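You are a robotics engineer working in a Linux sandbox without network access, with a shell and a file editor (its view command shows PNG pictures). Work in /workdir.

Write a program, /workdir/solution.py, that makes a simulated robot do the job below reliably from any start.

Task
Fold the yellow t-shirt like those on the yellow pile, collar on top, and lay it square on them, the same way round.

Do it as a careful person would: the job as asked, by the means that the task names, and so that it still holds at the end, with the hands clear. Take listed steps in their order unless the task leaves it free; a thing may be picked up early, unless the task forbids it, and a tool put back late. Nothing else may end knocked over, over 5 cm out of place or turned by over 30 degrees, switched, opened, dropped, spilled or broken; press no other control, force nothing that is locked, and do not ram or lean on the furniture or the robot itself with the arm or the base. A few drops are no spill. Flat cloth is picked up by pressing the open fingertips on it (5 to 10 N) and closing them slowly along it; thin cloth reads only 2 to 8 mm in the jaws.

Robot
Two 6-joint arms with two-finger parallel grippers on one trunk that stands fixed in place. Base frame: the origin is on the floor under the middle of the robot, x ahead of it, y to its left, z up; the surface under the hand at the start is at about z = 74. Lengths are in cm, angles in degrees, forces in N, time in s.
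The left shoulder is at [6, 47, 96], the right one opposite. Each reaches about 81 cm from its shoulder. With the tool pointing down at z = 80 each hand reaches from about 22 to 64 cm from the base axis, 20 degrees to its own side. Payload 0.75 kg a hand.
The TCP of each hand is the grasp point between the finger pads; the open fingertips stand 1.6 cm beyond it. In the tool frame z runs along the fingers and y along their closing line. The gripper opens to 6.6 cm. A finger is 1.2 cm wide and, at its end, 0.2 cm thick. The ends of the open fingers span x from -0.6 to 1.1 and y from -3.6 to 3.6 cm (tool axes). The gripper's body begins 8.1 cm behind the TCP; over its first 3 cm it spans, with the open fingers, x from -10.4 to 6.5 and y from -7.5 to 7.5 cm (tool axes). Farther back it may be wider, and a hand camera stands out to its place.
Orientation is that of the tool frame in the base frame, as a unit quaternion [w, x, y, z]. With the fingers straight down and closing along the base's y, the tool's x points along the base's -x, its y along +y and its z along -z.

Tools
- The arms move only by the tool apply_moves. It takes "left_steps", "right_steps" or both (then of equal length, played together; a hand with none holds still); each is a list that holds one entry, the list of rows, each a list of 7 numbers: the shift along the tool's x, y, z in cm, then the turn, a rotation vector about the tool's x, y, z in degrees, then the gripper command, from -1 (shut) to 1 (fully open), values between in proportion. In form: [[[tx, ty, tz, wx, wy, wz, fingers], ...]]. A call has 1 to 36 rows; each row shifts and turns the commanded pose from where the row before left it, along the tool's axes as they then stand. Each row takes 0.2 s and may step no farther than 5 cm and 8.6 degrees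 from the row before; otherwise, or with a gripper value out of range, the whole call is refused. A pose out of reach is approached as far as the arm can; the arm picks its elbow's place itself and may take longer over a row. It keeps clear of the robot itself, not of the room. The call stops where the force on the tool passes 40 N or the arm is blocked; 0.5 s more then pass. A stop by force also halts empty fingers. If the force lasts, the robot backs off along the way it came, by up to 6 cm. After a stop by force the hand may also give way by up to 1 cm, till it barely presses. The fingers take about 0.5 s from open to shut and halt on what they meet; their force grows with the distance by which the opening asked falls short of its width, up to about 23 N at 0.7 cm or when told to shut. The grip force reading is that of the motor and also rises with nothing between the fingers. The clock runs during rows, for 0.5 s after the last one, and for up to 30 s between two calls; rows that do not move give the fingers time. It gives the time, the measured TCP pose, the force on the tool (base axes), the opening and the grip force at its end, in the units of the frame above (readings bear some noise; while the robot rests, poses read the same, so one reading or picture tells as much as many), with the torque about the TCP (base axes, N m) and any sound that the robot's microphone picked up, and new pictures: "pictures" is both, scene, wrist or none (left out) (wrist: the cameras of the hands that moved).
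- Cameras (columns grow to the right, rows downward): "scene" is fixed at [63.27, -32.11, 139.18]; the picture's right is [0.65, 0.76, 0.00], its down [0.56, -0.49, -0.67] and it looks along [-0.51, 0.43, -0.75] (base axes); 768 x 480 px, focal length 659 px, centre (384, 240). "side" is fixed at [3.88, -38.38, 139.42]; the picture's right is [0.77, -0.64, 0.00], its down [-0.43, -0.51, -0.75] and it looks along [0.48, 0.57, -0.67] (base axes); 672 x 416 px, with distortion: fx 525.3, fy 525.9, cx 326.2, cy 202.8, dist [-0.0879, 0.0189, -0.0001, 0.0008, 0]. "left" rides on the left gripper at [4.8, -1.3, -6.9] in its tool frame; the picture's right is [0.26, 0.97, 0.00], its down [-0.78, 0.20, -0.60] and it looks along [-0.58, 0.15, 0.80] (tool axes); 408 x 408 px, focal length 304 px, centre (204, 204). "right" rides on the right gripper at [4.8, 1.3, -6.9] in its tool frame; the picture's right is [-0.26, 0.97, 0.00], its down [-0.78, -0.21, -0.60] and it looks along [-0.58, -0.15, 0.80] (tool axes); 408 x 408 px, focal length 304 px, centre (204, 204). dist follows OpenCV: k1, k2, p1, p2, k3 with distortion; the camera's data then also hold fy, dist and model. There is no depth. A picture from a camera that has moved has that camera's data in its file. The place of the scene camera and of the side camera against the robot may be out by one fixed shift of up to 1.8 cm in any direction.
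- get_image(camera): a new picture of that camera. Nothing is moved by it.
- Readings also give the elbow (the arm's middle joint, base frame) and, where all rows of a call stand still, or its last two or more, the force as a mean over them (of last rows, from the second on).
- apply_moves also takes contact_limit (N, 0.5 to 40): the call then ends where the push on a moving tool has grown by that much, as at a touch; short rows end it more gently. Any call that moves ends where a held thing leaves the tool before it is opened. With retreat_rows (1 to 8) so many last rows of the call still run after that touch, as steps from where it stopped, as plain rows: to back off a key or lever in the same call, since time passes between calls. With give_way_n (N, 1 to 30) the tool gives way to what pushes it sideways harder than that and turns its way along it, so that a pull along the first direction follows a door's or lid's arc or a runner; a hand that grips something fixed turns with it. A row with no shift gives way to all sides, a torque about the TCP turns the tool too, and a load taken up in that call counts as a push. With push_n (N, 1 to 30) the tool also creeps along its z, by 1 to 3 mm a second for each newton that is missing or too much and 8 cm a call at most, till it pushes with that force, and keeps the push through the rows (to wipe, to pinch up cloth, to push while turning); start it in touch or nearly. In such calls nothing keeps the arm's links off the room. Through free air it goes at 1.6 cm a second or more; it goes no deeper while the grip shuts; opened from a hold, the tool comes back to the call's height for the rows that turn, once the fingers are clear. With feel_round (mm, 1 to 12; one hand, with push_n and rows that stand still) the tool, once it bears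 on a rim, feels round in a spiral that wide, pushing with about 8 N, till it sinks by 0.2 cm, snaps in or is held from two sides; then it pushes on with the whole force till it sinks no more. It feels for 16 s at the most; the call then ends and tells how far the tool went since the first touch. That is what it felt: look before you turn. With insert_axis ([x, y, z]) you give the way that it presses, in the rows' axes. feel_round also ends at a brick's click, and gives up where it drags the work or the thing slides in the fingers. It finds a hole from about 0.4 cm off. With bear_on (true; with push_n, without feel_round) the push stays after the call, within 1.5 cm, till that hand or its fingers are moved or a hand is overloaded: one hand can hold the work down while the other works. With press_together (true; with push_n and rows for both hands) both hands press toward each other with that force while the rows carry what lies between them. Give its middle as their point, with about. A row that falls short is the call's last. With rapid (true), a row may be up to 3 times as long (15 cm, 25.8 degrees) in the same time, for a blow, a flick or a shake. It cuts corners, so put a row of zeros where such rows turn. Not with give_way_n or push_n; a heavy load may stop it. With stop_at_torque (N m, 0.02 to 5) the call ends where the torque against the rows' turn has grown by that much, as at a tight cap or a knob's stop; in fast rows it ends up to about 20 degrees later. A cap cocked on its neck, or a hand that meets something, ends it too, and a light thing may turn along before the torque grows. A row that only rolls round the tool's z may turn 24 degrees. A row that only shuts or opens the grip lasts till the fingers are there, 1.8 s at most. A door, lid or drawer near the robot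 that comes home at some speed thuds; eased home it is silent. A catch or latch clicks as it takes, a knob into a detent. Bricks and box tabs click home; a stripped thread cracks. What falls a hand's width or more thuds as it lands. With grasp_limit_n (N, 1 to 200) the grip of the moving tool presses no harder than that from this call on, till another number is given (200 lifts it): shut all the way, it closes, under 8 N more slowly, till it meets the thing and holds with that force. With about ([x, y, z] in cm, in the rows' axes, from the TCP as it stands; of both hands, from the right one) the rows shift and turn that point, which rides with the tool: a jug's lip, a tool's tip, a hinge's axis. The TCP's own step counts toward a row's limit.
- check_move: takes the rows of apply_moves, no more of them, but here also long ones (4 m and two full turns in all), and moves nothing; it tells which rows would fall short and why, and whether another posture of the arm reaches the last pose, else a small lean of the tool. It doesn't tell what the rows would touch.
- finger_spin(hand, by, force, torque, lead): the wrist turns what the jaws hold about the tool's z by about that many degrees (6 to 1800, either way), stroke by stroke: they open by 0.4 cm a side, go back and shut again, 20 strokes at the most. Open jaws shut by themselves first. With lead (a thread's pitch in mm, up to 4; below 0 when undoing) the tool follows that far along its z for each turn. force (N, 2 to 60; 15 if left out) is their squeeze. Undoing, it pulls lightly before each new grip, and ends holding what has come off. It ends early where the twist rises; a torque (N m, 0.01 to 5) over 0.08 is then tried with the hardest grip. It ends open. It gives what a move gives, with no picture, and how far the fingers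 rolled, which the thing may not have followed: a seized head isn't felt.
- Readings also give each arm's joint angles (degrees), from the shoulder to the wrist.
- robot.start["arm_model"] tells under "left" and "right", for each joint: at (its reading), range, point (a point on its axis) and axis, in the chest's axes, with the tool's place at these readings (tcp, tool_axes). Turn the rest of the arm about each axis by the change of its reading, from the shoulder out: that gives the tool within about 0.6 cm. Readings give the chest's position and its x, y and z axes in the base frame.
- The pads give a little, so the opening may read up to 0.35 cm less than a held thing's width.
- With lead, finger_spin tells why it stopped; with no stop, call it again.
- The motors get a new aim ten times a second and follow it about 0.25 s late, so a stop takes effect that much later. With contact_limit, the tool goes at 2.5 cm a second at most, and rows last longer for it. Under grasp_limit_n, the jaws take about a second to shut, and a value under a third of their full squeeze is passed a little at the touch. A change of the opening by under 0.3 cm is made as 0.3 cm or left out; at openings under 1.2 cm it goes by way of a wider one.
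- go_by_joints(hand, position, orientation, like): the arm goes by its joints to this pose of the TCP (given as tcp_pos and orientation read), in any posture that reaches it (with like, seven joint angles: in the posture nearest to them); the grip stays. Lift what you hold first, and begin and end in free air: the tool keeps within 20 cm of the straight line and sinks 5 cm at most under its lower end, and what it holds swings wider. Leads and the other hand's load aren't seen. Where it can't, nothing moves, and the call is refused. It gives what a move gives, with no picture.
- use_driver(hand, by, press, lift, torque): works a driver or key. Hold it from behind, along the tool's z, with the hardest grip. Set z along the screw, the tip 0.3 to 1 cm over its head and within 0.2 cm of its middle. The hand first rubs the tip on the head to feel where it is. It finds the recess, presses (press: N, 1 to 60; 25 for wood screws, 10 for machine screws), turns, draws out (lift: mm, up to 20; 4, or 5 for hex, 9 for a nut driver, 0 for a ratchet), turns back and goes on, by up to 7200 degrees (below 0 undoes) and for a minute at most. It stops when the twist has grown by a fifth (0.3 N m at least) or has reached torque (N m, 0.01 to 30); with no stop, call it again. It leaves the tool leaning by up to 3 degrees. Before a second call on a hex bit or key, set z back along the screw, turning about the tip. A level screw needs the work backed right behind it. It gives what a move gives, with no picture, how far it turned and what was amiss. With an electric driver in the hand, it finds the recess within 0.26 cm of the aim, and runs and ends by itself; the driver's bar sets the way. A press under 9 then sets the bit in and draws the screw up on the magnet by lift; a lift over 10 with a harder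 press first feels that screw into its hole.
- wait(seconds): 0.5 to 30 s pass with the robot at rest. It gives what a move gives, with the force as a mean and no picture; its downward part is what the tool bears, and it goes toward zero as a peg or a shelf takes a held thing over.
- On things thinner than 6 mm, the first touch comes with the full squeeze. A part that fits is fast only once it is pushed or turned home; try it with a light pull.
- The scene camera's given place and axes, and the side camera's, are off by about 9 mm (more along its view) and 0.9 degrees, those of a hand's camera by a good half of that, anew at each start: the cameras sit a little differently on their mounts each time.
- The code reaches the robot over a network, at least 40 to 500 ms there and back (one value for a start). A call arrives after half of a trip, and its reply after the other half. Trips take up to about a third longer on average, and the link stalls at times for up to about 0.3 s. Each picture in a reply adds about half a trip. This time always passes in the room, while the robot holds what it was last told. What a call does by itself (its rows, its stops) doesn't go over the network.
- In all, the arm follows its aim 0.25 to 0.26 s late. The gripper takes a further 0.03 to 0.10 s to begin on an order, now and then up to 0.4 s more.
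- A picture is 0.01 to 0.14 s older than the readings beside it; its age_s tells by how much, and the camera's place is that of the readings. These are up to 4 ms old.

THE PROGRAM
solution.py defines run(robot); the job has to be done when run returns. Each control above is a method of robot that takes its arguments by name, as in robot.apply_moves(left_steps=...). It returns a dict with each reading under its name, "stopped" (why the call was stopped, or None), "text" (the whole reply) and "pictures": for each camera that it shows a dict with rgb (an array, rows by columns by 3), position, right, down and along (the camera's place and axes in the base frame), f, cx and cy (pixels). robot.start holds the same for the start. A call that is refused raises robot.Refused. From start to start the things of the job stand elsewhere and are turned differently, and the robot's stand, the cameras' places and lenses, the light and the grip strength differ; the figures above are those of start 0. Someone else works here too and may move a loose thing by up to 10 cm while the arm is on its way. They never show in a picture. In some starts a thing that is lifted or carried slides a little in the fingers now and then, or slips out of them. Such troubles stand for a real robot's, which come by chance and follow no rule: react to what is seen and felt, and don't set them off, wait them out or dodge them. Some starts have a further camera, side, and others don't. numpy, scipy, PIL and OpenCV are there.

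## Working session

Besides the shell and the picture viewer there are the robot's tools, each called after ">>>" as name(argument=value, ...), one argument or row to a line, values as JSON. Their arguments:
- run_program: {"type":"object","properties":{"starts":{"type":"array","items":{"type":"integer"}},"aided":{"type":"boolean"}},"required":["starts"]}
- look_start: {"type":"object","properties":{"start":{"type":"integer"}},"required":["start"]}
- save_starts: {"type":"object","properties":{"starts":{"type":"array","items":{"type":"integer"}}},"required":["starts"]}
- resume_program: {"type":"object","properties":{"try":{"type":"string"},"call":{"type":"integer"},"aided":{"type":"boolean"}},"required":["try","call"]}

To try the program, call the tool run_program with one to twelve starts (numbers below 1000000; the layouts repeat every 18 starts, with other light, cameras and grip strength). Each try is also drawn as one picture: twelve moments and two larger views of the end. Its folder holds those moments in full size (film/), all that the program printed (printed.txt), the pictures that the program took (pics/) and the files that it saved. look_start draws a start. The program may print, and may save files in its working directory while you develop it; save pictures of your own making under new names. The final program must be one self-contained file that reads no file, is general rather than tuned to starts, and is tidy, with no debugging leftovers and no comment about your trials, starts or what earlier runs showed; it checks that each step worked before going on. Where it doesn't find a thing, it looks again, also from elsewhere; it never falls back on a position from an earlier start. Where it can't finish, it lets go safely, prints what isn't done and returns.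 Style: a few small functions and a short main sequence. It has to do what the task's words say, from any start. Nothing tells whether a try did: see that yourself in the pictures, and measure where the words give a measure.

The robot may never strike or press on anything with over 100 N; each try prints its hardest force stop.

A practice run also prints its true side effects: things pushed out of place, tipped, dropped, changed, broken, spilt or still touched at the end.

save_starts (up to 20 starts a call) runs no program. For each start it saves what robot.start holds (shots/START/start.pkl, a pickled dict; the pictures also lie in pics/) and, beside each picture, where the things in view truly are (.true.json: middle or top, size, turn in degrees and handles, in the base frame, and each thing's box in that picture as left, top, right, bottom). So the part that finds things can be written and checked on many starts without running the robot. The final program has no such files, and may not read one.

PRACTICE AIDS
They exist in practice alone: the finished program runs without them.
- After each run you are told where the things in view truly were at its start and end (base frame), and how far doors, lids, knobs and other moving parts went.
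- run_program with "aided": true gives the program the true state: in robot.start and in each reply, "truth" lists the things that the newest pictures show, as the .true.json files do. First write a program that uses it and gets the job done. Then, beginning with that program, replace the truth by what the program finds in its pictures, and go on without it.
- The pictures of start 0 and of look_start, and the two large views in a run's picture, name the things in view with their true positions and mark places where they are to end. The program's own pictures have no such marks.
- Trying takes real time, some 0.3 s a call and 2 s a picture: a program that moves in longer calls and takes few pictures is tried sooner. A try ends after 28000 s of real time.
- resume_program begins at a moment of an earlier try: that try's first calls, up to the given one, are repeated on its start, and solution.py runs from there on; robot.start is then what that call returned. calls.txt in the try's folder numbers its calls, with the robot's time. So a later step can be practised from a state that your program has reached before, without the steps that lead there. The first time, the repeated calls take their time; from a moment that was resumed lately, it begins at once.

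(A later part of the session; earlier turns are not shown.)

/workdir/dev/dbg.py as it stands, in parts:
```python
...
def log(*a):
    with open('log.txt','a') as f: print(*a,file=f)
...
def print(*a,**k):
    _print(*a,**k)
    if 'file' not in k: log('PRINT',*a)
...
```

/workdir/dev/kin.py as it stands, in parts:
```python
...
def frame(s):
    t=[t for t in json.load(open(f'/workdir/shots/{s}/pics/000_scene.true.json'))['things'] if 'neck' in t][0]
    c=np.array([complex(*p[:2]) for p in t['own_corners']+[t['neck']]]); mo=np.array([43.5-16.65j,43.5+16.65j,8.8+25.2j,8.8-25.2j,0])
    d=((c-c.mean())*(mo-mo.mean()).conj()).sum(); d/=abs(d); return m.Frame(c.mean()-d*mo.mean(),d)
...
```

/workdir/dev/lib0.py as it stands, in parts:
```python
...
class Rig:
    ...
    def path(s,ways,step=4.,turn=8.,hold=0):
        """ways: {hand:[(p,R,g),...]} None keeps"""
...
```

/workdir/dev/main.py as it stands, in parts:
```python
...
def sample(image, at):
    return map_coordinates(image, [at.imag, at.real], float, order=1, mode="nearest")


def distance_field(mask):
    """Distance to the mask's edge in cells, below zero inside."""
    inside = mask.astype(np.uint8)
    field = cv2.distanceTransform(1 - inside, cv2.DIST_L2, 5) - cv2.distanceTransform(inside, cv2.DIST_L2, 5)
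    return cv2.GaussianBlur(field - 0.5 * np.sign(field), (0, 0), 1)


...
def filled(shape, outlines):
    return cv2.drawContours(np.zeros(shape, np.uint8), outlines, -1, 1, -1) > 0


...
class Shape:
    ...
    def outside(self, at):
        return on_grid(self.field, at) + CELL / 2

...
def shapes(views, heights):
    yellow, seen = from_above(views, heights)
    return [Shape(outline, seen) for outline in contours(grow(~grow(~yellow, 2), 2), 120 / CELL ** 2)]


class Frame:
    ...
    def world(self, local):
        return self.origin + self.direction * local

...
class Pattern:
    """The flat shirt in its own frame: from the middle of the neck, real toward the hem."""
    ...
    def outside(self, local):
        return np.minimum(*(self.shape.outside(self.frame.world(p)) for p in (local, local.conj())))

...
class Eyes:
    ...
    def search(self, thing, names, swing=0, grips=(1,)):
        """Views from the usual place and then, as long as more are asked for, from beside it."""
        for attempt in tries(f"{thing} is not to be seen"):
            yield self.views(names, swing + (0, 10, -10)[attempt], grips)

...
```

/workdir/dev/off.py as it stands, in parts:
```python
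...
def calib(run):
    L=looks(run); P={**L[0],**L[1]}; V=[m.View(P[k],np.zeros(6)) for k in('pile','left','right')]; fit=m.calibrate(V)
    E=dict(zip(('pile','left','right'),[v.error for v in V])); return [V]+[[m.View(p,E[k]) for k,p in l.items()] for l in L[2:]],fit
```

```bash
cd /workdir && cat dev/dbg.py dev/var.py dev/mk.sh dev/pivot.py
```

```text
# ================= DEBUG LAYER
import sys, pickle, traceback
np.set_printoptions(precision=1, suppress=True, linewidth=200)
KEYS={(63.3, -32.1, 139.2): 0, (65.6, -29.2, 135.3): 1, (60.6, -45.7, 122.9): 2, (59.2, 38.2, 129.1): 3, (1.4, -37.3, 138.0): 4, (1.8, 29.3, 142.8): 5, (70.2, 1.2, 140.8): 6, (3.6, 32.7, 144.5): 7, (65.9, 41.5, 122.8): 8, (-10.4, 39.6, 125.4): 9, (3.0, -36.6, 133.7): 10, (66.1, 36.2, 124.5): 11, (65.2, 22.4, 140.3): 12, (27.5, 48.4, 132.5): 13, (-4.5, 45.8, 125.4): 14, (66.5, -8.4, 142.6): 15, (55.2, 42.6, 131.5): 16, (68.5, 11.3, 139.8): 17, (7.2, -40.0, 140.8): 18, (1.4, 34.6, 140.4): 19, (-2.0, 33.8, 134.9): 20, (-12.8, -45.1, 123.6): 21, (71.1, 4.4, 144.5): 22, (34.7, 52.7, 132.5): 23, (6.4, 35.1, 143.0): 24, (-6.3, 36.5, 130.1): 25, (66.8, 16.1, 140.6): 26, (64.0, -15.5, 143.1): 27, (61.7, -20.4, 140.5): 28, (62.0, -32.9, 143.4): 29, (38.0, -46.5, 129.4): 30, (-2.4, 50.6, 121.9): 31, (65.7, 30.2, 134.2): 32, (-10.6, 43.7, 123.8): 33, (2.5, -30.4, 141.9): 34, (-1.4, -30.6, 140.5): 35}
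PILES={0:(37.2,-45.5,-57),1:(42.4,-41.2,-121),2:(34.1,-44,-75),3:(44.6,-45.1,-113),4:(57.6,-51.8,-117),5:(38.7,-43.3,-117),6:(50.4,-37.5,-76),7:(46,-45,-71),8:(39.8,-42.4,-120),9:(44.9,-42.2,-114),10:(37.8,-45.2,-109),11:(58.3,-47.7,-89),12:(41.6,-41.2,-82),13:(35.8,-37.7,-58),14:(37.1,-38.7,-88),15:(51.7,-41.6,-113),16:(39,-47.8,-103),17:(36.3,-45,-118)}
def log(*a):
    with open('log.txt','a') as f: print(*a,file=f)
def joints(h,p):
    M=rotation(p).as_matrix(); w=p[:3]-21.6*M[:,2]-[6,47*SIDE[h],96]; d=np.linalg.norm(w); L1,L2=30.58,30.0
    az=np.arctan2(w[1],w[0]); e=np.array([np.cos(az),np.sin(az),0]); s=np.array([-e[1],e[0],0])
    el=np.arcsin(w[2]/d)+np.arccos(np.clip((L1*L1+d*d-L2*L2)/(2*L1*d),-1,1))
    f=w-L1*(np.cos(el)*e+[0,0,np.sin(el)]); f/=np.linalg.norm(f)
    a,b,c=Rot.from_matrix(np.stack([np.cross(s,f),s,f],1).T@M).as_euler('ZYZ',degrees=True)
    return np.array([-SIDE[h]*np.degrees(az),78.7-np.degrees(el),d,-SIDE[h]*a,b,-SIDE[h]*c,w[0]+6])
class D: n=0; sheet=[]; truth=[]; views=None; calls=0
def caller():
    return '/'.join([f.name for f in traceback.extract_stack() if f.name not in('run','send','go','_send','caller','_run','<module>','follow','views_','main','<lambda>','search','_push','_hover','_pile','_cloth','look','_fitted') and 'solution' in f.filename][-3:])
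def _send(s,path,options,old=Arms.send):
    tag=caller(); err=''; D.calls+=1
    for h,ps in path.items():
        J=np.array([joints(h,p) for p in [s.aim[h]]+ps])
        if J[:,2].max()>59.8 or abs(J[:,5]).max()>168 or J[:,4].max()>122 or abs(np.diff(J[:,[3,5]],axis=0)).max()>25 or J[:,1].max()>69 or J[:,6].min()<21.5: log('LIMIT',tag,h,J.min(0),J.max(0))
    want={h:ps[-1] for h,ps in path.items()}
    try: return old(s,path,options)
    except Trouble as e: err=str(e)[:170]; raise
    finally:
        D.truth=s.reply.get('truth') or D.truth
        sh=re.search(r'\w+ hand out of reach.*',s.reply['text']); err+=sh[0][:200] if sh else ''
        for h in path: log(f"{D.calls:3d} {tag} t={s.reply['time_s']:.0f} {h[0]}",want[h],'off',(s.reading(h,want[h])-want[h])[:6],'F',np.array(s.reply[h+'_contact_force']),'w',s.width(h),err and 'ERR '+err)
        if options.get('pictures')=='both': log('SNAP',D.calls,[(t['neck'],t['own_corners']) if 'neck' in t else (t['centre'][:2],t['yaw']) for t in s.reply.get('truth',[]) if 'shirt' in t['name']])
        if tag.endswith('shut_on') and want[h][GRIP]<-.9: log('PINCH',{h[0]:s.width(h) for h in path})
Arms.send=_send
def top(views,z=74.5,x=(14,86),y=(-64,34),k=5):
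    G=np.arange(x[1],x[0],-1/k)[:,None]+1j*np.arange(y[1],y[0],-1/k)[None,:]; out=np.zeros(G.shape+(3,)); W=np.zeros(G.shape)+1e-9
    for v in views:
        p=v.pixel(G,z); c=v.camera()[0]; w=(sample(v.hidden,p)==0)/(abs(G-c[0]-1j*c[1])**2+50**2)**4*1e14
        im=v.picture['rgb'].astype('f'); im=im*190/np.median(im[...,0][v.yellow]) if v.yellow.any() else im
        out+=cv2.remap(im,p.real.astype('f'),p.imag.astype('f'),cv2.INTER_CUBIC)*w[...,None]; W+=w
    im=np.clip(out/W[...,None],0,255).astype(np.uint8)
    for a in range(20,90,10):
        for b in range(-60,40,10): cv2.circle(im,(int((y[1]-b)*k),int((x[1]-a)*k)),1,(0,0,255),-1)
    return im
def views_(s,*a,old=Eyes.views,**k):
    V=old(s,*a,**k); D.views=V; D.n+=1
    cv2.imwrite(f'L{D.n:02d}.png',top(V,74.5 if 'pile' not in caller()[-5:] or 'first_look' in caller() else 78.7)[:,:,::-1])
    t=[(t['centre'],t['yaw']) if 'yaw' in t else ('neck',t['neck'],'own',t['own_corners'],'cor',t['corners'],'top',t['top_z'],t['lies_open']) for t in D.truth if 'shirt' in t['name']]
    log(f'LOOK {D.n} call {D.calls}',caller(),t); return V
Eyes.views=views_
def _match(views,guess,top,sweep=45,old=match_pile):
    F,sc=old(views,guess,top,sweep); log('PILE',f'{sc:.2f} {F.origin:.1f} {angle(F.direction):.1f}'); return F,sc
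match_pile=_match
def _calib(views,old=calibrate):
    r=old(views); log('CALIB',round(r,2),*[v.error for v in views]); return r
calibrate=_calib
def profile(shape,F):
    L=F.local(shape.cells); us=np.arange(3,43,5.5); s=[L.imag[abs(L.real-u)<.5] for u in us]
    log('PROF',f'{F.origin:.1f} {angle(F.direction):.1f} u {L.real.min():.1f} {L.real.max():.1f}','lo',np.array([a.min() if len(a) else 0 for a in s]),'hi',np.array([a.max() if len(a) else 0 for a in s]))
def wrap(name,fn):
    old=globals()[name]; globals()[name]=lambda *a,**k: fn(old,*a,**k)
def _fitted(s,points,outside,keep=lambda local:slice(None),old=Frame.fitted):
    F=old(s,points,outside,keep); L=F.local(points); mf=np.percentile(abs(outside(L[keep(L)])),80); log('FIT',caller(),f'{F.origin:.1f} {angle(F.direction):.1f} misfit {mf:.2f} from {s.origin:.1f} {angle(s.direction):.1f}'); return F
Frame.fitted=_fitted
def _cloth(s,grips=(1,),old=Eyes.cloth):
    S=old(s,grips); v=np.ptp(S.cells.imag)>np.ptp(S.cells.real)-8; F=Frame(S.middle,-1j if v else -1); L=F.local(S.cells)
    profile(S,Frame(F.world(L.real.min()+1.5),F.direction)); log('BREADTH',round(S.breadth(F.direction),1)); return S
Eyes.cloth=_cloth
def _strip(s,*a,old=Strip.__init__,**k):
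    old(s,*a,**k); log('STRIP',f'{s.frame.origin:.1f} {angle(-s.frame.direction):.1f} L {s.length:.1f} w {s.width:.1f}')
Strip.__init__=_strip
def _push(old,arms,p,lean):
    log('PUSH',min(reversed(HANDS),key=p.strain)[0],f'{p.start.origin:.1f} {angle(p.start.direction):.0f} > {p.end.origin:.1f} {angle(p.end.direction):.0f} chord {p.chord:.1f} off {p.offset:.1f} cost {p.cost(lambda p:0):.1f}'); old(arms,p,lean)
wrap('push_pile',_push)
_print=print
def print(*a,**k):
    _print(*a,**k)
    if 'file' not in k: log('PRINT',*a)
def _hover(s,spots,*a,old=Arms.hover):
    if 'turn' in caller(): log('TURN',{h[0]:p for h,p in spots.items()})
    old(s,spots,*a)
Arms.hover=_hover
_run=run
def run(robot):
    k=KEYS.get(tuple(robot.start['pictures']['scene']['position'].round(1)),-1)
    v=VARIANTS[int(abs(robot.start['pictures']['scene']['position'][0])*100)%len(VARIANTS)]; globals().update(v); log('VARIANT',k,v)
    try: _run(robot)
    except Exception: log('CRASH',traceback.format_exc()[-600:])
VARIANTS=[{}]
cd /workdir; cat dev/main.py dev/dbg.py dev/var.py > solution.py
import sys,re,glob,os,numpy as np,pickle
sys.path.insert(0,'/workdir/dev'); from off import *
np.set_printoptions(precision=2,suppress=True,linewidth=200)
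def arr(s): return [np.array(x.split(),float) for x in re.findall(r'\[([^\]]*)\]',s)]
R=[]
for f in sorted(glob.glob('/workdir/runs/0[23]?_start*/log.txt')):
    s=int(re.search(r'start(\d+)',f)[1]); c=[l for l in open(f) if l.startswith('CALIB')]
    if c and s not in [r[0] for r in R] and len(arr(c[0]))==3 and len(arr(c[0])[0])==6: R.append((s,np.array(arr(c[0]))))
E=np.array([r[1] for r in R]); print(len(R),'\nmean',E.mean(0),'\nsd',E.std(0))
for i,(name,h) in enumerate((('pile','right'),('left','left'),('right','right'))):
    p=np.array(m.LOOK[name],float); J=np.linalg.solve(m.wrist_axes(h,p).T,E[:,i,3:].T).T; cam=m.behind(p,1.6)+m.rotation(p).apply([4.8,-1.3*m.SIDE[h],-6.9])
    tip=E[:,i,:3]+np.cross(np.radians(E[:,i,3:]),p[:3]-cam)
    print(name,'joint offsets mean',J.mean(0),'sd',J.std(0),'tip error sd',tip.std(0))
    A=np.c_[J,np.ones(len(J))]; print(' fit (cm/deg)\n',np.linalg.lstsq(A,tip,rcond=None)[0][:3].round(3).tolist(),'\n true joints',np.cross(np.radians(m.wrist_axes(h,p)),p[:3]-m.behind(p,21.6)).round(3).tolist())
```

```bash
cd /workdir && sed -n 338,670p dev/main.py
```

```text
    """A camera's errors of place and direction, once its arm has swung about the shoulder."""
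    return Rot.from_euler("z", degrees, degrees=True).apply(error.reshape(2, 3)).ravel()


def calibrate(views, z=TABLE + 0.3):
    """Correct the cameras until they agree on the outline of the flat shirt. Gives what is left, in pixels."""
    if not all(view.blobs for view in views):
        return np.inf
    blobs = [max(view.blobs, key=cv2.contourArea) for view in views]
    fields = [distance_field(filled(view.yellow.shape, [blob])) for view, blob in zip(views, blobs)]
    edges = []
    for view, blob, field in zip(views, blobs, fields):
        edge = blob[::2, 0] @ [1, 1j]
        edge = edge[sample(view.hidden, edge) == 0]
        normal = sample(np.gradient(field, axis=1), edge) + 1j * sample(np.gradient(field, axis=0), edge)
        edges.append(edge - normal * sample(field, edge))
    pairs = [(a, b) for a in range(len(views)) for b in range(len(views)) if a != b]

    def across(errors, images):
        for view, error in zip(views, errors.reshape(-1, 6)):
            view.error = error
        return np.concatenate([sample(images[b], views[b].pixel(views[a].point(edges[a], z), z)) for a, b in pairs])

    def misfit(errors, seen, soft):
        gaps = across(errors, fields)[seen] / soft
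        return np.r_[0.5 * gaps / np.hypot(1, gaps / 3), errors / np.tile([0.5, 0.5, 0.5, 3, 3, 3], len(views))]

    errors = np.zeros(6 * len(views))
    for soft in (20, 10, 10, 5, 2, 1, 1):
        seen = across(errors, [view.hidden for view in views]) == 0
        errors = least_squares(misfit, errors, args=(seen, soft), max_nfev=20).x
    return np.percentile(abs(across(errors, fields)[seen]), 80)


class Shape:
    """A patch of yellow cloth as seen from above: its cells, and the points of its edge that are in plain sight."""

    def __init__(self, outline, seen):
        self.mask = filled(GRID.shape, [outline])
        self.cells = GRID[self.mask]
        columns, rows = outline[:, 0].T
        self.edge = GRID[rows, columns][~grow(~seen, 2)[rows, columns]]
        self.area, self.middle = len(self.cells) * CELL ** 2, self.cells.mean()
        self.field = distance_field(self.mask) * CELL

    def outside(self, at):
        return on_grid(self.field, at) + CELL / 2

    def breadth(self, direction):
        return np.ptp(np.percentile((self.cells / direction).imag, (0.3, 99.7)))


def from_above(views, heights):
    """The cells that are yellow in every view that shows them, at each of these heights, and those shown at all."""
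    yellow, seen = np.ones(GRID.shape, bool), np.zeros(GRID.shape, bool)
    for view in views:
        for z in heights:
            pixel = view.pixel(GRID, z)
            shown = sample(view.hidden, pixel) == 0
            yellow &= ~shown | (sample(view.yellow, pixel) > 0.5)
            seen |= shown
    return yellow & seen, seen


def shapes(views, heights):
    yellow, seen = from_above(views, heights)
    return [Shape(outline, seen) for outline in contours(grow(~grow(~yellow, 2), 2), 120 / CELL ** 2)]


class Frame:
    """A place and a direction on the table, or arrays of them."""

    def __init__(self, origin, direction):
        self.origin, self.direction = origin, direction

    def __getitem__(self, index):
        return Frame(*(a[index] for a in np.broadcast_arrays(self.origin, self.direction)))

    def near(self, other, distance, degrees):
        return abs(self.origin - other.origin) < distance and abs(angle(self.direction / other.direction)) < degrees

    def world(self, local):
        return self.origin + self.direction * local

    def local(self, world):
        return (world - self.origin) / self.direction

    def fitted(self, points, outside, keep=lambda local: slice(None)):
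        """The frame nearby in which the kept points lie on the edge of a model."""
        frame = self
        for soft in (3, 1, 0.4):
            local = frame.local(points)[keep(frame.local(points))]
            pivot = local.mean()

            def moved(x):
                return Frame(frame.world(pivot + x[0] + 1j * x[1] - pivot * unit(x[2])), frame.direction * unit(x[2]))

            frame = moved(least_squares(lambda x: outside(moved(x).local(frame.world(local))), np.zeros(3),
                                        loss="cauchy", f_scale=soft, max_nfev=30).x)
        return frame


class Pattern:
    """The flat shirt in its own frame: from the middle of the neck, real toward the hem."""

    def __init__(self, shape):
        def lopsided(x):
            axis = Frame(shape.middle + 1j * unit(x[0]) * x[1], unit(x[0]))
            return shape.outside(axis.world(axis.local(shape.edge).conj()))

        turn = min(range(0, 180, 3), key=lambda a: abs(lopsided((a, 0))).mean())
        turn, shift = least_squares(lopsided, (turn, 0.1), diff_step=1e-3, loss="cauchy", f_scale=0.5).x
        axis = Frame(shape.middle + 1j * unit(turn) * shift, unit(turn))
        local = axis.local(shape.cells)
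        if local.real[abs(local.imag).argmax()] > 0:
            axis, local = Frame(axis.origin, -axis.direction), -local
        top = local.real[abs(local.imag) < 1].min()
        self.shape, self.frame = shape, Frame(axis.world(top), axis.direction)
        self.length = local.real[abs(local.imag) < 5].max() - top
        self.shoulder = local.real[abs(abs(local.imag) - PILE_WIDTH / 2) < 0.5].min() - top
        self.half_span = abs(local.imag).max()

    def outside(self, local):
        return np.minimum(*(self.shape.outside(self.frame.world(p)) for p in (local, local.conj())))

    def locate(self, shape):
        """The frame of the flat shirt. Should it have a pleat, the half that is folded first counts."""
        frames = [Frame(shape.middle - self.frame.local(self.shape.middle) * d, d) for d in unit(np.arange(0, 360, 5))]
        rough = min(frames, key=lambda frame: abs(self.outside(frame.local(shape.edge))).mean())
        return rough.fitted(shape.edge, self.outside).fitted(shape.edge, self.outside, lambda local: local.imag < 6)

    def locate_by_half(self, shape, frame):
        """The frame of the shirt, found by the half that still lies flat."""
        local = frame.local(shape.cells)
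        rough = Frame(frame.world(local.real.max() - self.length + 1j * (local.imag.max() - self.half_span)), frame.direction)
        return rough.fitted(shape.edge, self.outside, lambda local: local.imag > -5)


class Strip:
    """The shirt with its sides folded under: a frame on its middle line at the neck, real toward the hem."""

    def __init__(self, cells, toward=-1, part=(4, 40)):
        (x, y), size, turn = cv2.minAreaRect(np.c_[cells.real, cells.imag].astype(np.float32))
        direction = unit(turn + 90 * np.argmax(size))
        self.frame = Frame(x + 1j * y, direction * np.copysign(1, (direction / toward).real))
        for _ in range(2):
            local = self.frame.local(cells)
            along = local.real[abs(local.imag) < 1.5]
            self.length = np.ptp(along)
            stations = np.arange(part[0], min(part[1], self.length - 2))
            if len(stations) < 5:
                raise Trouble("the shirt has crumpled")
            sides = np.array([np.percentile(local.imag[abs(local.real - along.min() - u) < 0.5], (0, 100)) for u in stations])
            slope, offset = theilslopes(sides.mean(1), stations, method="joint")[:2]
            self.frame = Frame(self.frame.world(along.min() + 1j * offset), self.frame.direction * unit(angle(1 + 1j * slope)))
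            self.width = np.median(np.ptp(sides, axis=1))

    def across(self, u):
        """The frame at this distance from the neck, real toward the neck."""
        return Frame(self.frame.world(u), -self.frame.direction)


def match_pile(views, guess, top, sweep=45):
    """The frame near a guess in which a box of the pile's size is yellow inside and not outside, and how well."""
    yellow, seen = from_above(views, [TABLE + 1, top - 0.3])
    image = cv2.GaussianBlur(np.where(seen, yellow - 0.5, 0), (0, 0), 1.25 / CELL)
    normal, along = np.repeat([1, 1j, -1, -1j], 9), np.tile(np.linspace(-0.85, 0.85, 9), 4)
    edge = normal * (1 + 1j * along)
    edge = (edge.real * (PILE_LENGTH - 0.7) + 1j * edge.imag * (PILE_WIDTH - 1.2)) / 2  # its rim is rounded
    x, y, turn = (a.reshape(-1, 1) for a in np.meshgrid(*[np.linspace(-1, 1, 15)] * 3))
    for reach, sweep in ((12, sweep), (3, 15), (1, 4)):
        frames = Frame(guess.origin + reach * (x + 1j * y), guess.direction * unit(sweep * turn))
        scores = (on_grid(image, frames.world(edge - 1.5 * normal)) - on_grid(image, frames.world(edge + 1.5 * normal))).mean(1)
        guess = frames[scores.argmax(), 0]
    return guess, scores.max()


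def toward_collar(view, pile):
    """The pile's frame with real toward the collar, which is the end away from the print."""
    local = np.arange(-9, 9.1, 0.2)[:, None] + 1j * np.arange(-6, 6.1, 0.2)
    pixel = view.pixel(pile.world(local), PILE_TOP)
    shown = sample(view.hidden, pixel) == 0
    hue = sample(view.hue, pixel)[shown]
    printed = np.average(local.real[shown], weights=(hue - np.median(hue)) ** 2 + 1e-9)
    return Frame(pile.origin, -pile.direction if printed > 1.5 else pile.direction)


class Eyes:
    """Looks through the hands' cameras from fixed poses, where their errors stay the same."""

    def __init__(self, arms):
        self.arms = arms
        self.errors = {name: np.zeros(6) for name in LOOK}

    def views(self, names, swing=0, grips=(1,)):
        """Views from the named poses, swung about the shoulders. Shut fingers hide another part than open ones."""
        hands = {name: "left" if name == "left" else "right" for name in names}
        spots = {}
        for name, hand in hands.items():
            x, y, z, yaw, tilt, lean, _ = LOOK[name]
            spots[hand] = pose(SHOULDER[hand] + (x + 1j * y - SHOULDER[hand]) * unit(swing), z, yaw + swing, tilt, lean)
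        self.arms.rise(spots)
        views = []
        for grip in grips:
            self.arms.go({hand: [change(p, grip=grip)] for hand, p in spots.items()}, hold=3, pictures="wrist")
            views += [View(self.arms.reply["pictures"][hand], swung(self.errors[name], swing)) for name, hand in hands.items()]
        return views

    def search(self, thing, names, swing=0, grips=(1,)):
        """Views from the usual place and then, as long as more are asked for, from beside it."""
        for attempt in tries(f"{thing} is not to be seen"):
            yield self.views(names, swing + (0, 10, -10)[attempt], grips)

    def first_look(self):
        """Calibrate the cameras and the wrists on the flat shirt, and take its pattern."""
        for attempt in tries("no flat yellow shirt is to be seen"):
            swing = (0, 10, -10)[attempt]
            views = self.views(["pile"], swing) + self.views(HANDS, swing)
            if calibrate(views) < 4 and (found := shapes(views[1:], [TABLE + 0.3])):
                break
        self.errors = {name: swung(view.error, -swing) for name, view in zip(("pile", *HANDS), views)}
        for hand in HANDS:
            axes = wrist_axes(hand, np.array(LOOK[hand], float))
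            self.arms.wrist_offsets[hand] = np.linalg.solve(axes.T, self.errors[hand][3:])
        return Pattern(max(found, key=lambda shape: shape.area))

    def cloth(self, grips=(1,)):
        for views in self.search("the shirt", HANDS, grips=grips):
            if found := [shape for shape in shapes(views, [TABLE + 0.6]) if abs(shape.middle.imag) < 25]:
                return max(found, key=lambda shape: shape.area)

    def first_pile(self):
        for views in self.search("the pile", ["pile"], -10):
            for shape in sorted(shapes(views, [TABLE + 1, PILE_TOP - 0.3]), key=lambda shape: -shape.area):
                pile, score = match_pile(views, Frame(shape.middle, 1), PILE_TOP, 90)
                if score > 0.4 and pile.origin.imag < -20:
                    return toward_collar(views[0], pile)

    def pile(self, guess, top, grips=(1,)):
        """The pile's frame, and the views that show it."""
        swing = np.clip(angle(guess.origin - SHOULDER["right"]) - 18, -18, 0)
        names, swing = (HANDS, 0) if guess.origin.imag > -27 else (["pile"], swing)
        for views in self.search("the pile", names, swing, grips):
            pile, score = match_pile(views, guess, top)
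            if score > 0.3:
                return pile, views


# ---------------------------------------------------------------- handling the shirt

def slide(arms, ways, z, depth):
    """Press the fingertips on the cloth and slide it along the hands' ways.

    The hands are sent to the height z, but not more than a depth below where they meet the cloth.
    """
    arms.hover({hand: change(way[0], z=max(z + 0.6, TABLE + 0.5)) for hand, way in ways.items()})
    arms.follow({hand: [change(way[0], z=z)] for hand, way in ways.items()}, step=0.8, hold=1)
    heights = {hand: max(z, arms.reading(hand, way[0])[Z] - depth) for hand, way in ways.items()}
    arms.follow({hand: [change(p, z=heights[hand]) for p in way] for hand, way in ways.items()}, step=2.5, hold=1)
    arms.rise(z=TABLE + 6)


def turn_cloth(arms, shirt, goal, spots, z, depth):
    """Slide the cloth by two of its own points from one frame to another, keeping it taut between them."""
    middle, turn = np.mean(spots), angle(goal.direction / shirt.direction)
    shift = goal.world(middle) - shirt.world(middle)
    frames = [Frame(shirt.world(middle) + shift * t, shirt.direction * unit(turn * t)) for t in np.linspace(0, 1, 13)]
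    spread = 1 + np.minimum(1, np.linspace(0, 3, 13)) * 0.35 / abs(spots[0] - middle)
    tracks = [np.array([f.world((spot - middle) * k) for f, k in zip(frames, spread)]) for spot in spots]
    ways = {}
    for hand, track in zip(HANDS, sorted(tracks, key=lambda track: -track.imag.mean())):
        outward = track - SHOULDER[hand]
        far = abs(outward).argmax()
        twist = turn * (np.arange(13) - far) / 12
        yaw = easy_yaw(hand, angle(outward[far]) + twist[6]) - twist[6]
        for share in (1, 0.8, 0.6, 0.4, 0.2):
            ways[hand] = [within_reach(hand, pose(at, TABLE + 0.5, yaw + share * a, grip=2 * share - 1))
                          for at, a in zip(track, twist)]
            if max(stretch(hand, p) for p in ways[hand]) < REACH + 0.8:
                break
    slide(arms, ways, z, depth)


def fold_side(arms, pattern, shirt, side):
    """Lift the shirt along a fold line till its side hangs free, and lay it down with the side beneath."""
    outward, along = 1j * side * shirt.direction, shirt.direction
    offsets, pinch_lean, lean = ((10.1, 8.0), 14, 28) if side > 0 else ((7.0, 7.7), -10, -10)
    spots = {hand: pose(shirt.world(u + 1j * side * v), TABLE + 0.3, angle(along * SIDE[hand]), lean=pinch_lean, grip=0)
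             for hand, u, v in zip(HANDS, (pattern.shoulder + 3.5, pattern.length - 2.4), offsets)}

    def ways(points):
        def crest(hand, inward, height, tilt, grip=-1):
            return change(spots[hand], -inward * outward - 0.5 * SIDE[hand] * along, z=TABLE + height,
                          tilt=-side * SIDE[hand] * tilt, lean=lean, grip=grip)
        return {hand: [crest(hand, *point) for point in points] for hand in HANDS}

    up = [(1.8, 6, 9), (5.5, 12.2, 19), (9.5, 16.3, 27), (14, 18.5, 32), (14, 18.5, 32)]
    down = [(11, 16, 32), (4, 8, 30), (0.5, 4, 24), (-1.5, 1.3, 14)]
    spots = arms.pinch(spots, 7)
    arms.follow(ways(up + down), step=2.2, hold=1)
    arms.release(ways([(-1.5, 1.4, 14, -0.3), (-3, 4.3, 9, -0.3), (-1.5, 12, 0, 0)]))


class Crest:
    """Both hands on the strip near its two edges, on a line across it."""

    def __init__(self, arms, offset, splay=0):
        self.arms, self.splay = arms, splay
        self.offsets = {hand: SIDE[hand] * offset for hand in HANDS}
        self.lean = 22.5 + 5 * max(0, 7.4 - offset)  # keeps the hands' bodies apart

    def spread(self, by):
        self.offsets = {hand: offset + SIDE[hand] * by for hand, offset in self.offsets.items()}

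    def poses(self, frame, forward, z, tilt=0, grip=-1):
        return {hand: within_reach(hand, pose(frame.world(forward + 1j * self.offsets[hand]), z,
                                              angle(frame.direction) - (90 - self.splay) * SIDE[hand], -SIDE[hand] * tilt,
                                              self.lean, grip)) for hand in HANDS}

    def ways(self, frame, floor, points):
        poses = [self.poses(frame, forward, floor + z, *rest) for forward, z, *rest in points]
        return {hand: [both[hand] for both in poses] for hand in HANDS}

    def take(self, frame):
        """Pinch the strip on the line, and draw it taut between the hands."""
        self.arms.pinch(self.poses(frame, 0, TABLE + 1, 0, 0.55), 9)
        offsets = {hand: frame.local(p[X] + 1j * p[Y]).imag for hand, p in self.arms.aim.items()}
        self.lean += 2 * (self.offsets["left"] - self.offsets["right"] - offsets["left"] + offsets["right"])
        self.offsets = offsets
        self.spread(0.5)

    def follow(self, frame, floor, points, **options):
        self.arms.follow(self.ways(frame, floor, points), **options)
```

```bash
cd /workdir && python3 dev/pivot.py; cat dev/off.py; cat dev/skew.py
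```

```text
78 
mean [[-0.01  0.12  0.07  0.34 -0.01  0.67]
 [ 0.02 -0.24  0.2   0.2   0.09 -0.59]
 [-0.    0.11  0.02  0.17  0.27  0.67]] 
sd [[0.11 0.18 0.29 2.11 1.56 1.8 ]
 [0.09 0.25 0.49 2.02 1.44 1.73]
 [0.15 0.2  0.3  1.52 2.19 1.78]]
pile joint offsets mean [ 0.41 -0.29 -0.45] sd [2.44 1.34 1.67] tip error sd [0.35 0.42 0.3 ]
 fit (cm/deg)
 [[-0.085, 0.161, 0.012], [-0.178, -0.023, -0.081], [0.117, -0.038, -0.04]] 
 true joints [[-0.099, 0.333, -0.102], [-0.355, -0.118, -0.043], [-0.0, -0.0, -0.0]]
left joint offsets mean [0.05 0.07 0.64] sd [2.15 1.45 1.94] tip error sd [0.26 0.38 0.5 ]
 fit (cm/deg)
 [[0.141, 0.066, 0.062], [-0.079, 0.153, -0.114], [-0.09, -0.041, 0.007]] 
 true joints [[0.269, 0.22, 0.084], [-0.237, 0.293, -0.007], [-0.0, 0.0, -0.0]]
right joint offsets mean [ 0.35 -0.11 -0.54] sd [2.47 1.34 1.65] tip error sd [0.36 0.36 0.31]
 fit (cm/deg)
 [[-0.135, 0.086, 0.024], [-0.009, -0.208, -0.065], [0.087, -0.024, -0.031]] 
 true joints [[-0.269, 0.22, -0.084], [-0.237, -0.293, -0.007], [0.0, 0.0, 0.0]]
import sys,json,glob,re,cv2,numpy as np,importlib.util,os
sp=importlib.util.spec_from_file_location('s','/workdir/solution.py'); m=importlib.util.module_from_spec(sp); sp.loader.exec_module(m)
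def pic(f):
    d=json.load(open(f[:-4]+'.json')); d={k:(np.array(v) if isinstance(v,list) else v) for k,v in d.items()}; d['rgb']=cv2.imread(f)[:,:,::-1].copy(); return d
def looks(run):
    "list of {name:picture} for wrist looks"
    out={}
    for f in sorted(glob.glob(f'/workdir/runs/{run}/pics/*_left.png')+glob.glob(f'/workdir/runs/{run}/pics/*_right.png'),key=os.path.basename):
        n=int(os.path.basename(f)[:3]); p=pic(f)
        if n==0: continue
        name='left' if f.endswith('left.png') else ('pile' if p['position'][1]<-38 else 'right')
        out.setdefault(n,{})[name]=p
    return list(out.values())
def calib(run):
    L=looks(run); P={**L[0],**L[1]}; V=[m.View(P[k],np.zeros(6)) for k in('pile','left','right')]; fit=m.calibrate(V)
    E=dict(zip(('pile','left','right'),[v.error for v in V])); return [V]+[[m.View(p,E[k]) for k,p in l.items()] for l in L[2:]],fit
# skew.py runs: swing of the top half (A) and of the lower half (B) against the hands' line, and what might predict them
import re,glob,sys,numpy as np,pickle
np.set_printoptions(precision=1,suppress=True,linewidth=220)
def arr(s): return [np.array(x.split(),float) for x in re.findall(r'\[([^\]]*)\]',s)]
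U=lambda a:np.exp(1j*np.radians(a)); C=lambda p:complex(*p[:2]); R=[]
for run in sys.argv[1].split(','):
  for f in sorted(glob.glob(f'/workdir/runs/{run}_start*/log.txt'),key=lambda f:int(re.search(r'start(\d+)',f)[1])):
    E={};P={'l':[],'r':[]}; N0=N1=None; stage=''; M={}
    for l in open(f):
        if l.startswith('STRIP') and not E:
            p=l.split(); strip=(complex(p[1]),U(float(p[2]))); Lw=float(p[4]),float(p[6])
            if 'make_room' in stage: pre=(strip,N0)
        m=re.match(r' *\d+ (\S+) t=\d+ (\w)',l)
        if m and 'shut_on' in m[1] and not E: w,o,F=arr(l)[:3]; P[m[2]].append((w,o,F,float(re.search(r' w ([\d.]+)',l)[1])))
        if m and m[1].endswith('lay_on_pile/drag_onto'): w,o,F=arr(l)[:3]; E[m[2]]=C(w[:6]+o); M.setdefault(m[2],(w,o,F))
        if l.startswith('LOOK'):
            stage=l.split()[4]; n=[e for e in eval(l[l.index('['):]) if e[0]=='neck']
            if not E: N0=n[0] if n else N0
            elif n: N1=n[0]; break
    if not N1: continue
    H=((E['l']+E['r'])/2,(E['l']-E['r'])/abs(E['l']-E['r'])/1j); g=lambda p:(C(p)-H[0])/H[1]; s=lambda p,S=strip:(C(p)-S[0])/S[1]
    c=sorted((g(p) for p in N1[5]),key=lambda q:q.real); c0=sorted((s(p) for p in N0[5]),key=lambda q:q.real)
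    p={h:s(P[h][-1][0][:6]+P[h][-1][1]) for h in 'lr'}; mid=(p['l']+p['r']).imag/2
    A=np.degrees((g(N1[1]).imag-(s(N0[1]).imag-mid))/20); hem=(g(N1[3][0])+g(N1[3][1]))/2; hem0=sum(s(q,pre[0]) for q in pre[1][3][:2])/2
    B=np.degrees((hem.imag-hem0.imag+mid)/max(hem.real,10)); a,b=P['l'],P['r']
    d=lambda k,i,j:a[k][i][j]-b[k][i][j]
    R.append((int(run),int(re.search(r'start(\d+)',f)[1]),A,B,hem.real,(c[0]+c[1]).imag/2,(p['l']-p['r']).real,d(-2,1,0),d(-1,1,0),a[-1][1][4]+b[-1][1][4],a[-2][1][4]+b[-2][1][4],a[-1][3]-b[-1][3],d(-1,2,0),d(-1,2,2),
        np.angle(strip[1],deg=1),np.angle(strip[1]/pre[0][1],deg=1),np.degrees(((c0[2]+c0[3])-(c0[0]+c0[1])).imag/2/Lw[0]),np.angle(H[1]/strip[1],deg=1),M['l'][2][0]-M['r'][2][0],a[-1][0][4]+b[-1][0][4],Lw[0]))
R=np.array(R); names='run start A B hemx creasey lead dx1 dx2 dtilt2 dtilt1 dw dFx dFz dir dir-pre cordir turn dFxlift tiltcmd L'.split()
print(names)
if len(sys.argv)>2: print(R)
k=~np.isin(R[:,1],(57,61,62,84,102)); Q=R[k]
for j in (2,3): print(names[j],'mean %.1f sd %.1f'%(Q[:,j].mean(),Q[:,j].std()),' '.join('%s=%.2f'%(n,np.corrcoef(Q[:,j],Q[:,i])[0,1]) for i,n in enumerate(names) if i>1))
pickle.dump((names,R),open('/tmp/skew.pkl','wb'))
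```

```bash
cd /workdir && head -c 1500 runs/034_start90/log.txt; echo; ls runs/034_start90 runs/034_start90/pics | head -60; cat runs/034_start90/pics/*_right.json | head -c 900; ls shots/0 shots/0/pics; cat shots/0/pics/*scene.true.json | head -c 2500
```

```text
VARIANT -1 {}
  1 first_look/views/rise t=1 r [ 36.1 -20.8  96.4   0.1  -0.6  -0.7   1. ] off [0. 0. 0. 0. 0. 0.] F [-0.7 -1.3 -0.5] w 6.61 
  2 first_look/views t=5 r [ 29. -44. 116.  92. -11. -14.   1.] off [-0.  -0.1 -0.3 -0.   0.3  0.1] F [ 1.5  0.5 -0.5] w 6.61 
LOOK 1 call 2 first_look [('neck', [21.9, -8.2, 74.2], 'own', [[66.1, -22.8, 74.2], [64.6, 10.4, 74.2], [29.6, 17.4, 74.3], [31.9, -33.0, 74.3]], 'cor', [[66.1, -22.8, 74.2], [64.6, 10.4, 74.2], [29.6, 17.4, 74.3], [31.9, -33.0, 74.3]], 'top', 74.8, 1.0), ([37.2, -45.5, 77.1], -57.0), ([37.5, -46.6, 75.0], -59.0)]
  3 first_look/views/rise t=7 l [33.5 10.8 95.8 -0.2  0.7 -0.6  1. ] off [0.  0.  0.  0.  0.1 0.1] F [-0.5  2.1  0.1] w 6.61 
  3 first_look/views/rise t=7 r [ 29. -44. 116.  92. -11. -14.   1.] off [-0.  -0.1 -0.3 -0.   0.3  0.1] F [ 0.1  0.3 -0.9] w 6.61 
  4 first_look/views t=11 l [ 28.  24. 115. -92.  11.  -8.   1.] off [ 0.2 -0.1 -0.5  0.3 -0.4 -0.5] F [ 0.4  0.7 -0.5] w 6.61 
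  4 first_look/views t=11 r [ 28. -24. 115.  92. -11.  -8.   1.] off [-0.1 -0.2  0.   0.4 -0.4 -0.1] F [-1.2 -2.5 -1.9] w 6.61 
LOOK 2 call 4 first_look [('neck', [21.9, -8.2, 74.2], 'own', [[66.1, -22.8, 74.2], [64.6, 10.4, 74.2], [29.6, 17.4, 74.3], [31.9, -33.0, 74.3]], 'cor', [[66.1, -22.8, 74.2], [64.6, 10.4, 74.2], [29.6, 17.4, 74.3], [31.9, -33.0, 74.3]], 'top', 74.8, 1.0)]
CALIB 0.46 [-0.   0.3  0.  -0.7  0.4 -1.8] [-0.1 -0.1  0.1 -0.9  3.2 -0.3] [ 0.2 -0.2  0.  -1.2 -0.  -1.7]
TURN {'l': array([27.1, -0.2, 74.5, 56.
runs/034_start90:
L01.png
L02.png
L03.png
L04.png
L05.png
L06.png
L07.png
L08.png
L09.png
L10.png
L11.png
L12.png
L13.png
L14.png
L15.png
L16.png
calls.txt
film
film.png
log.txt
pics
printed.txt
solution.py

runs/034_start90/pics:
000_left.json
000_left.png
000_right.json
000_right.png
000_scene.json
000_scene.png
000_side.json
000_side.png
002_right.json
002_right.png
005_left.json
005_left.png
005_right.json
005_right.png
015_left.json
015_left.png
015_right.json
015_right.png
027_left.json
027_left.png
027_right.json
027_right.png
038_left.json
038_left.png
038_right.json
038_right.png
048_left.json
048_left.png
048_right.json
048_right.png
050_left.json
050_left.png
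050_right.json
050_right.png
{"position": [31.46, -19.48, 104.9], "right": [0.2537, 0.9672, -0.0141], "down": [0.7828, -0.1967, 0.5905], "along": [0.5683, -0.1608, -0.807], "f": 303.6, "cx": 204.0, "cy": 204.0, "age_s": 0.137}{"position": [26.14, -46.78, 124.67], "right": [-0.9468, 0.2149, -0.2396], "down": [0.0972, 0.9006, 0.4235], "along": [0.3067, 0.3776, -0.8737], "f": 303.6, "cx": 204.0, "cy": 204.0, "age_s": 0.112}{"position": [25.0, -27.83, 123.67], "right": [-0.9501, 0.215, -0.2263], "down": [0.0718, 0.856, 0.512], "along": [0.3038, 0.4702, -0.8287], "f": 303.6, "cx": 204.0, "cy": 204.0, "age_s": 0.116}{"position": [25.06, -27.67, 123.24], "right": [-0.9515, 0.2183, -0.2166], "down": [0.0842, 0.8624, 0.4991], "along": [0.2959, 0.4567, -0.839], "f": 303.6, "cx": 204.0, "cy": 204.0, "age_s": 0.107}{"position": [25.35, -27.34, 122.86], "right": [-0.9536, 0.2186, -0.2073], "down": [0.0915, 0.8657, 0.492], "alongshots/0:
pics
start.pkl

shots/0/pics:
000_left.json
000_left.png
000_left.true.json
000_right.json
000_right.png
000_right.true.json
000_scene.json
000_scene.png
000_scene.true.json
000_side.json
000_side.png
000_side.true.json
{"time_s": 0.0, "things": [{"name": "yellow t-shirt", "centre": [42.2, -7.2, 74.2], "corners": [[66.1, -22.8, 74.2], [64.6, 10.4, 74.2], [29.6, 17.4, 74.3], [31.9, -33.0, 74.3]], "top_z": 74.8, "own_corners": [[66.1, -22.8, 74.2], [64.6, 10.4, 74.2], [29.6, 17.4, 74.3], [31.9, -33.0, 74.3]], "lies_open": 1.0, "neck": [21.9, -8.2, 74.2], "box": [175, 247, 687, 480]}, {"name": "folded yellow t-shirt", "centre": [37.2, -45.5, 77.1], "size": [18.9, 22.9, 2.1], "yaw": -57.0, "tilt": 0, "foot_top_z": [76.1, 78.2]}, {"name": "letter cube", "centre": [26.1, 32.8, 75.6], "size": [1.2, 1.2, 1.2], "yaw": -86.0, "tilt": 0, "foot_top_z": [75.0, 76.2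], "box": [537, 171, 549, 183]}, {"name": "round bead", "centre": [30.5, 35.2, 75.7], "size": [1.6, 1.6, 1.5], "yaw": -74.0, "tilt": 0, "foot_top_z": [75.0, 76.5], "box": [571, 178, 583, 190]}, {"name": "folded yellow t-shirt", "centre": [37.5, -46.6, 75.0], "size": [18.9, 22.9, 2.1], "yaw": -59.0, "tilt": 0, "foot_top_z": [73.8, 76.2]}, {"name": "beadable pen", "centre": [40.8, 40.0, 83.0], "size": [1.1, 1.3, 16.0], "yaw": -90.0, "tilt": 0, "foot_top_z": [75.0, 91.0], "box": [660, 119, 695, 192]}, {"name": "letter cube", "centre": [26.1, 37.6, 75.6], "size": [1.2, 1.2, 1.2], "yaw": -90.0, "tilt": 0, "foot_top_z": [75.0, 76.2], "box": [558, 157, 570, 169]}, {"name": "end ball", "centre": [30.5, 40.0, 75.7], "size": [1.4, 1.4, 1.5], "yaw": -90.0, "tilt": 0, "foot_top_z": [75.0, 76.5], "box": [592, 164, 603, 175]}, {"name": "pin board", "centre": [28.3, 40.0, 74.7], "size": [19.0, 8.4, 1.4], "yaw": -90.0, "tilt": 0, "foot_top_z": [74.0, 75.4], "box": [521, 131, 644, 214]}, {"name": "letter cube", "centre": [26.1, 42.4, 75.6], "size": [1.2, 1.2, 1.2], "yaw": -94.0, "tilt": 0, "foot_top_z": [75.0, 76.2], "box": [578, 143, 589, 155]}, {"name": "round bead", "centre": [30.5, 44.8, 75.7], "size": [1.6, 1.6, 1.5], "yaw": -82.0, "tilt": 0, "foot_top_z": [75.0, 76.5], "box": [611, 150, 623, 161]}, {"name": "letter cube", "centre": [26.1, 47.2, 75.6], "size": [1.2, 1.2, 1.2], "yaw": -98.0, "tilt": 0, "foot_top_z": [75.0, 76.2], "box": [597, 132, 608, 142]}]}
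```

```bash
cd /workdir && cat > dev/abscal.py <<'E'
# absolute calibration of the first-look cameras against the true shirt
import sys,re,glob,os,numpy as np,pickle,cv2
sys.path.insert(0,'/workdir/dev'); from off import *
from scipy.optimize import least_squares
np.set_printoptions(precision=2,suppress=True,linewidth=200)
S={}
for f in sorted(glob.glob('/workdir/runs/0[23]?_start*/log.txt'),reverse=True):
    s=int(re.search(r'start(\d+)',f)[1]); run=f.split('/')[-2]
    if s in S: continue
    L=[l for l in open(f) if l.startswith('LOOK 1 ') and 'first_look' in l and 'neck' in l]
    if not L: continue
    n=[e for e in eval(L[0][L[0].index('['):]) if e[0]=='neck'][0]
    try:
        V,fit=calib(run); V=V[0]
    except Exception as e: print(run,e); continue
    if abs(V[0].picture['position']-[26.1,-46.8,124.7]).max()>1.5: continue
    P=m.Pattern(max(m.shapes(V[1:],[74.3]),key=lambda s:s.area))
    C=lambda p:complex(*p[:2]); cor=[C(p) for p in n[3]]; neck=C(n[1])
    edges=[]
    for v in V:
        blob=max(v.blobs,key=cv2.contourArea); field=m.distance_field(m.filled(v.yellow.shape,[blob]))
        e=blob[:,0]@[1,1j]; e=e[m.sample(v.hidden,e)==0]
        nr=m.sample(np.gradient(field,axis=1),e)+1j*m.sample(np.gradient(field,axis=0),e); edges.append(e-nr*m.sample(field,e))
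    G=np.arange(-8,50,.2)[None,:]+1j*np.arange(-30,30,.2)[:,None]
    S[s]=dict(neck=neck,cor=cor,edges=edges,pics=[{k:x for k,x in v.picture.items() if k!='rgb'} for v in V],err=[v.error for v in V],field=P.shape.outside(P.frame.world(G)).astype('f'),frame=(P.frame.origin,P.frame.direction),L=P.length,span=P.half_span)
pickle.dump(S,open('/tmp/abscal.pkl','wb')); print(len(S))
E
time python3 dev/abscal.py
```

```text
78
real	1m21.009s
user	1m48.692s
sys	0m3.495s
```

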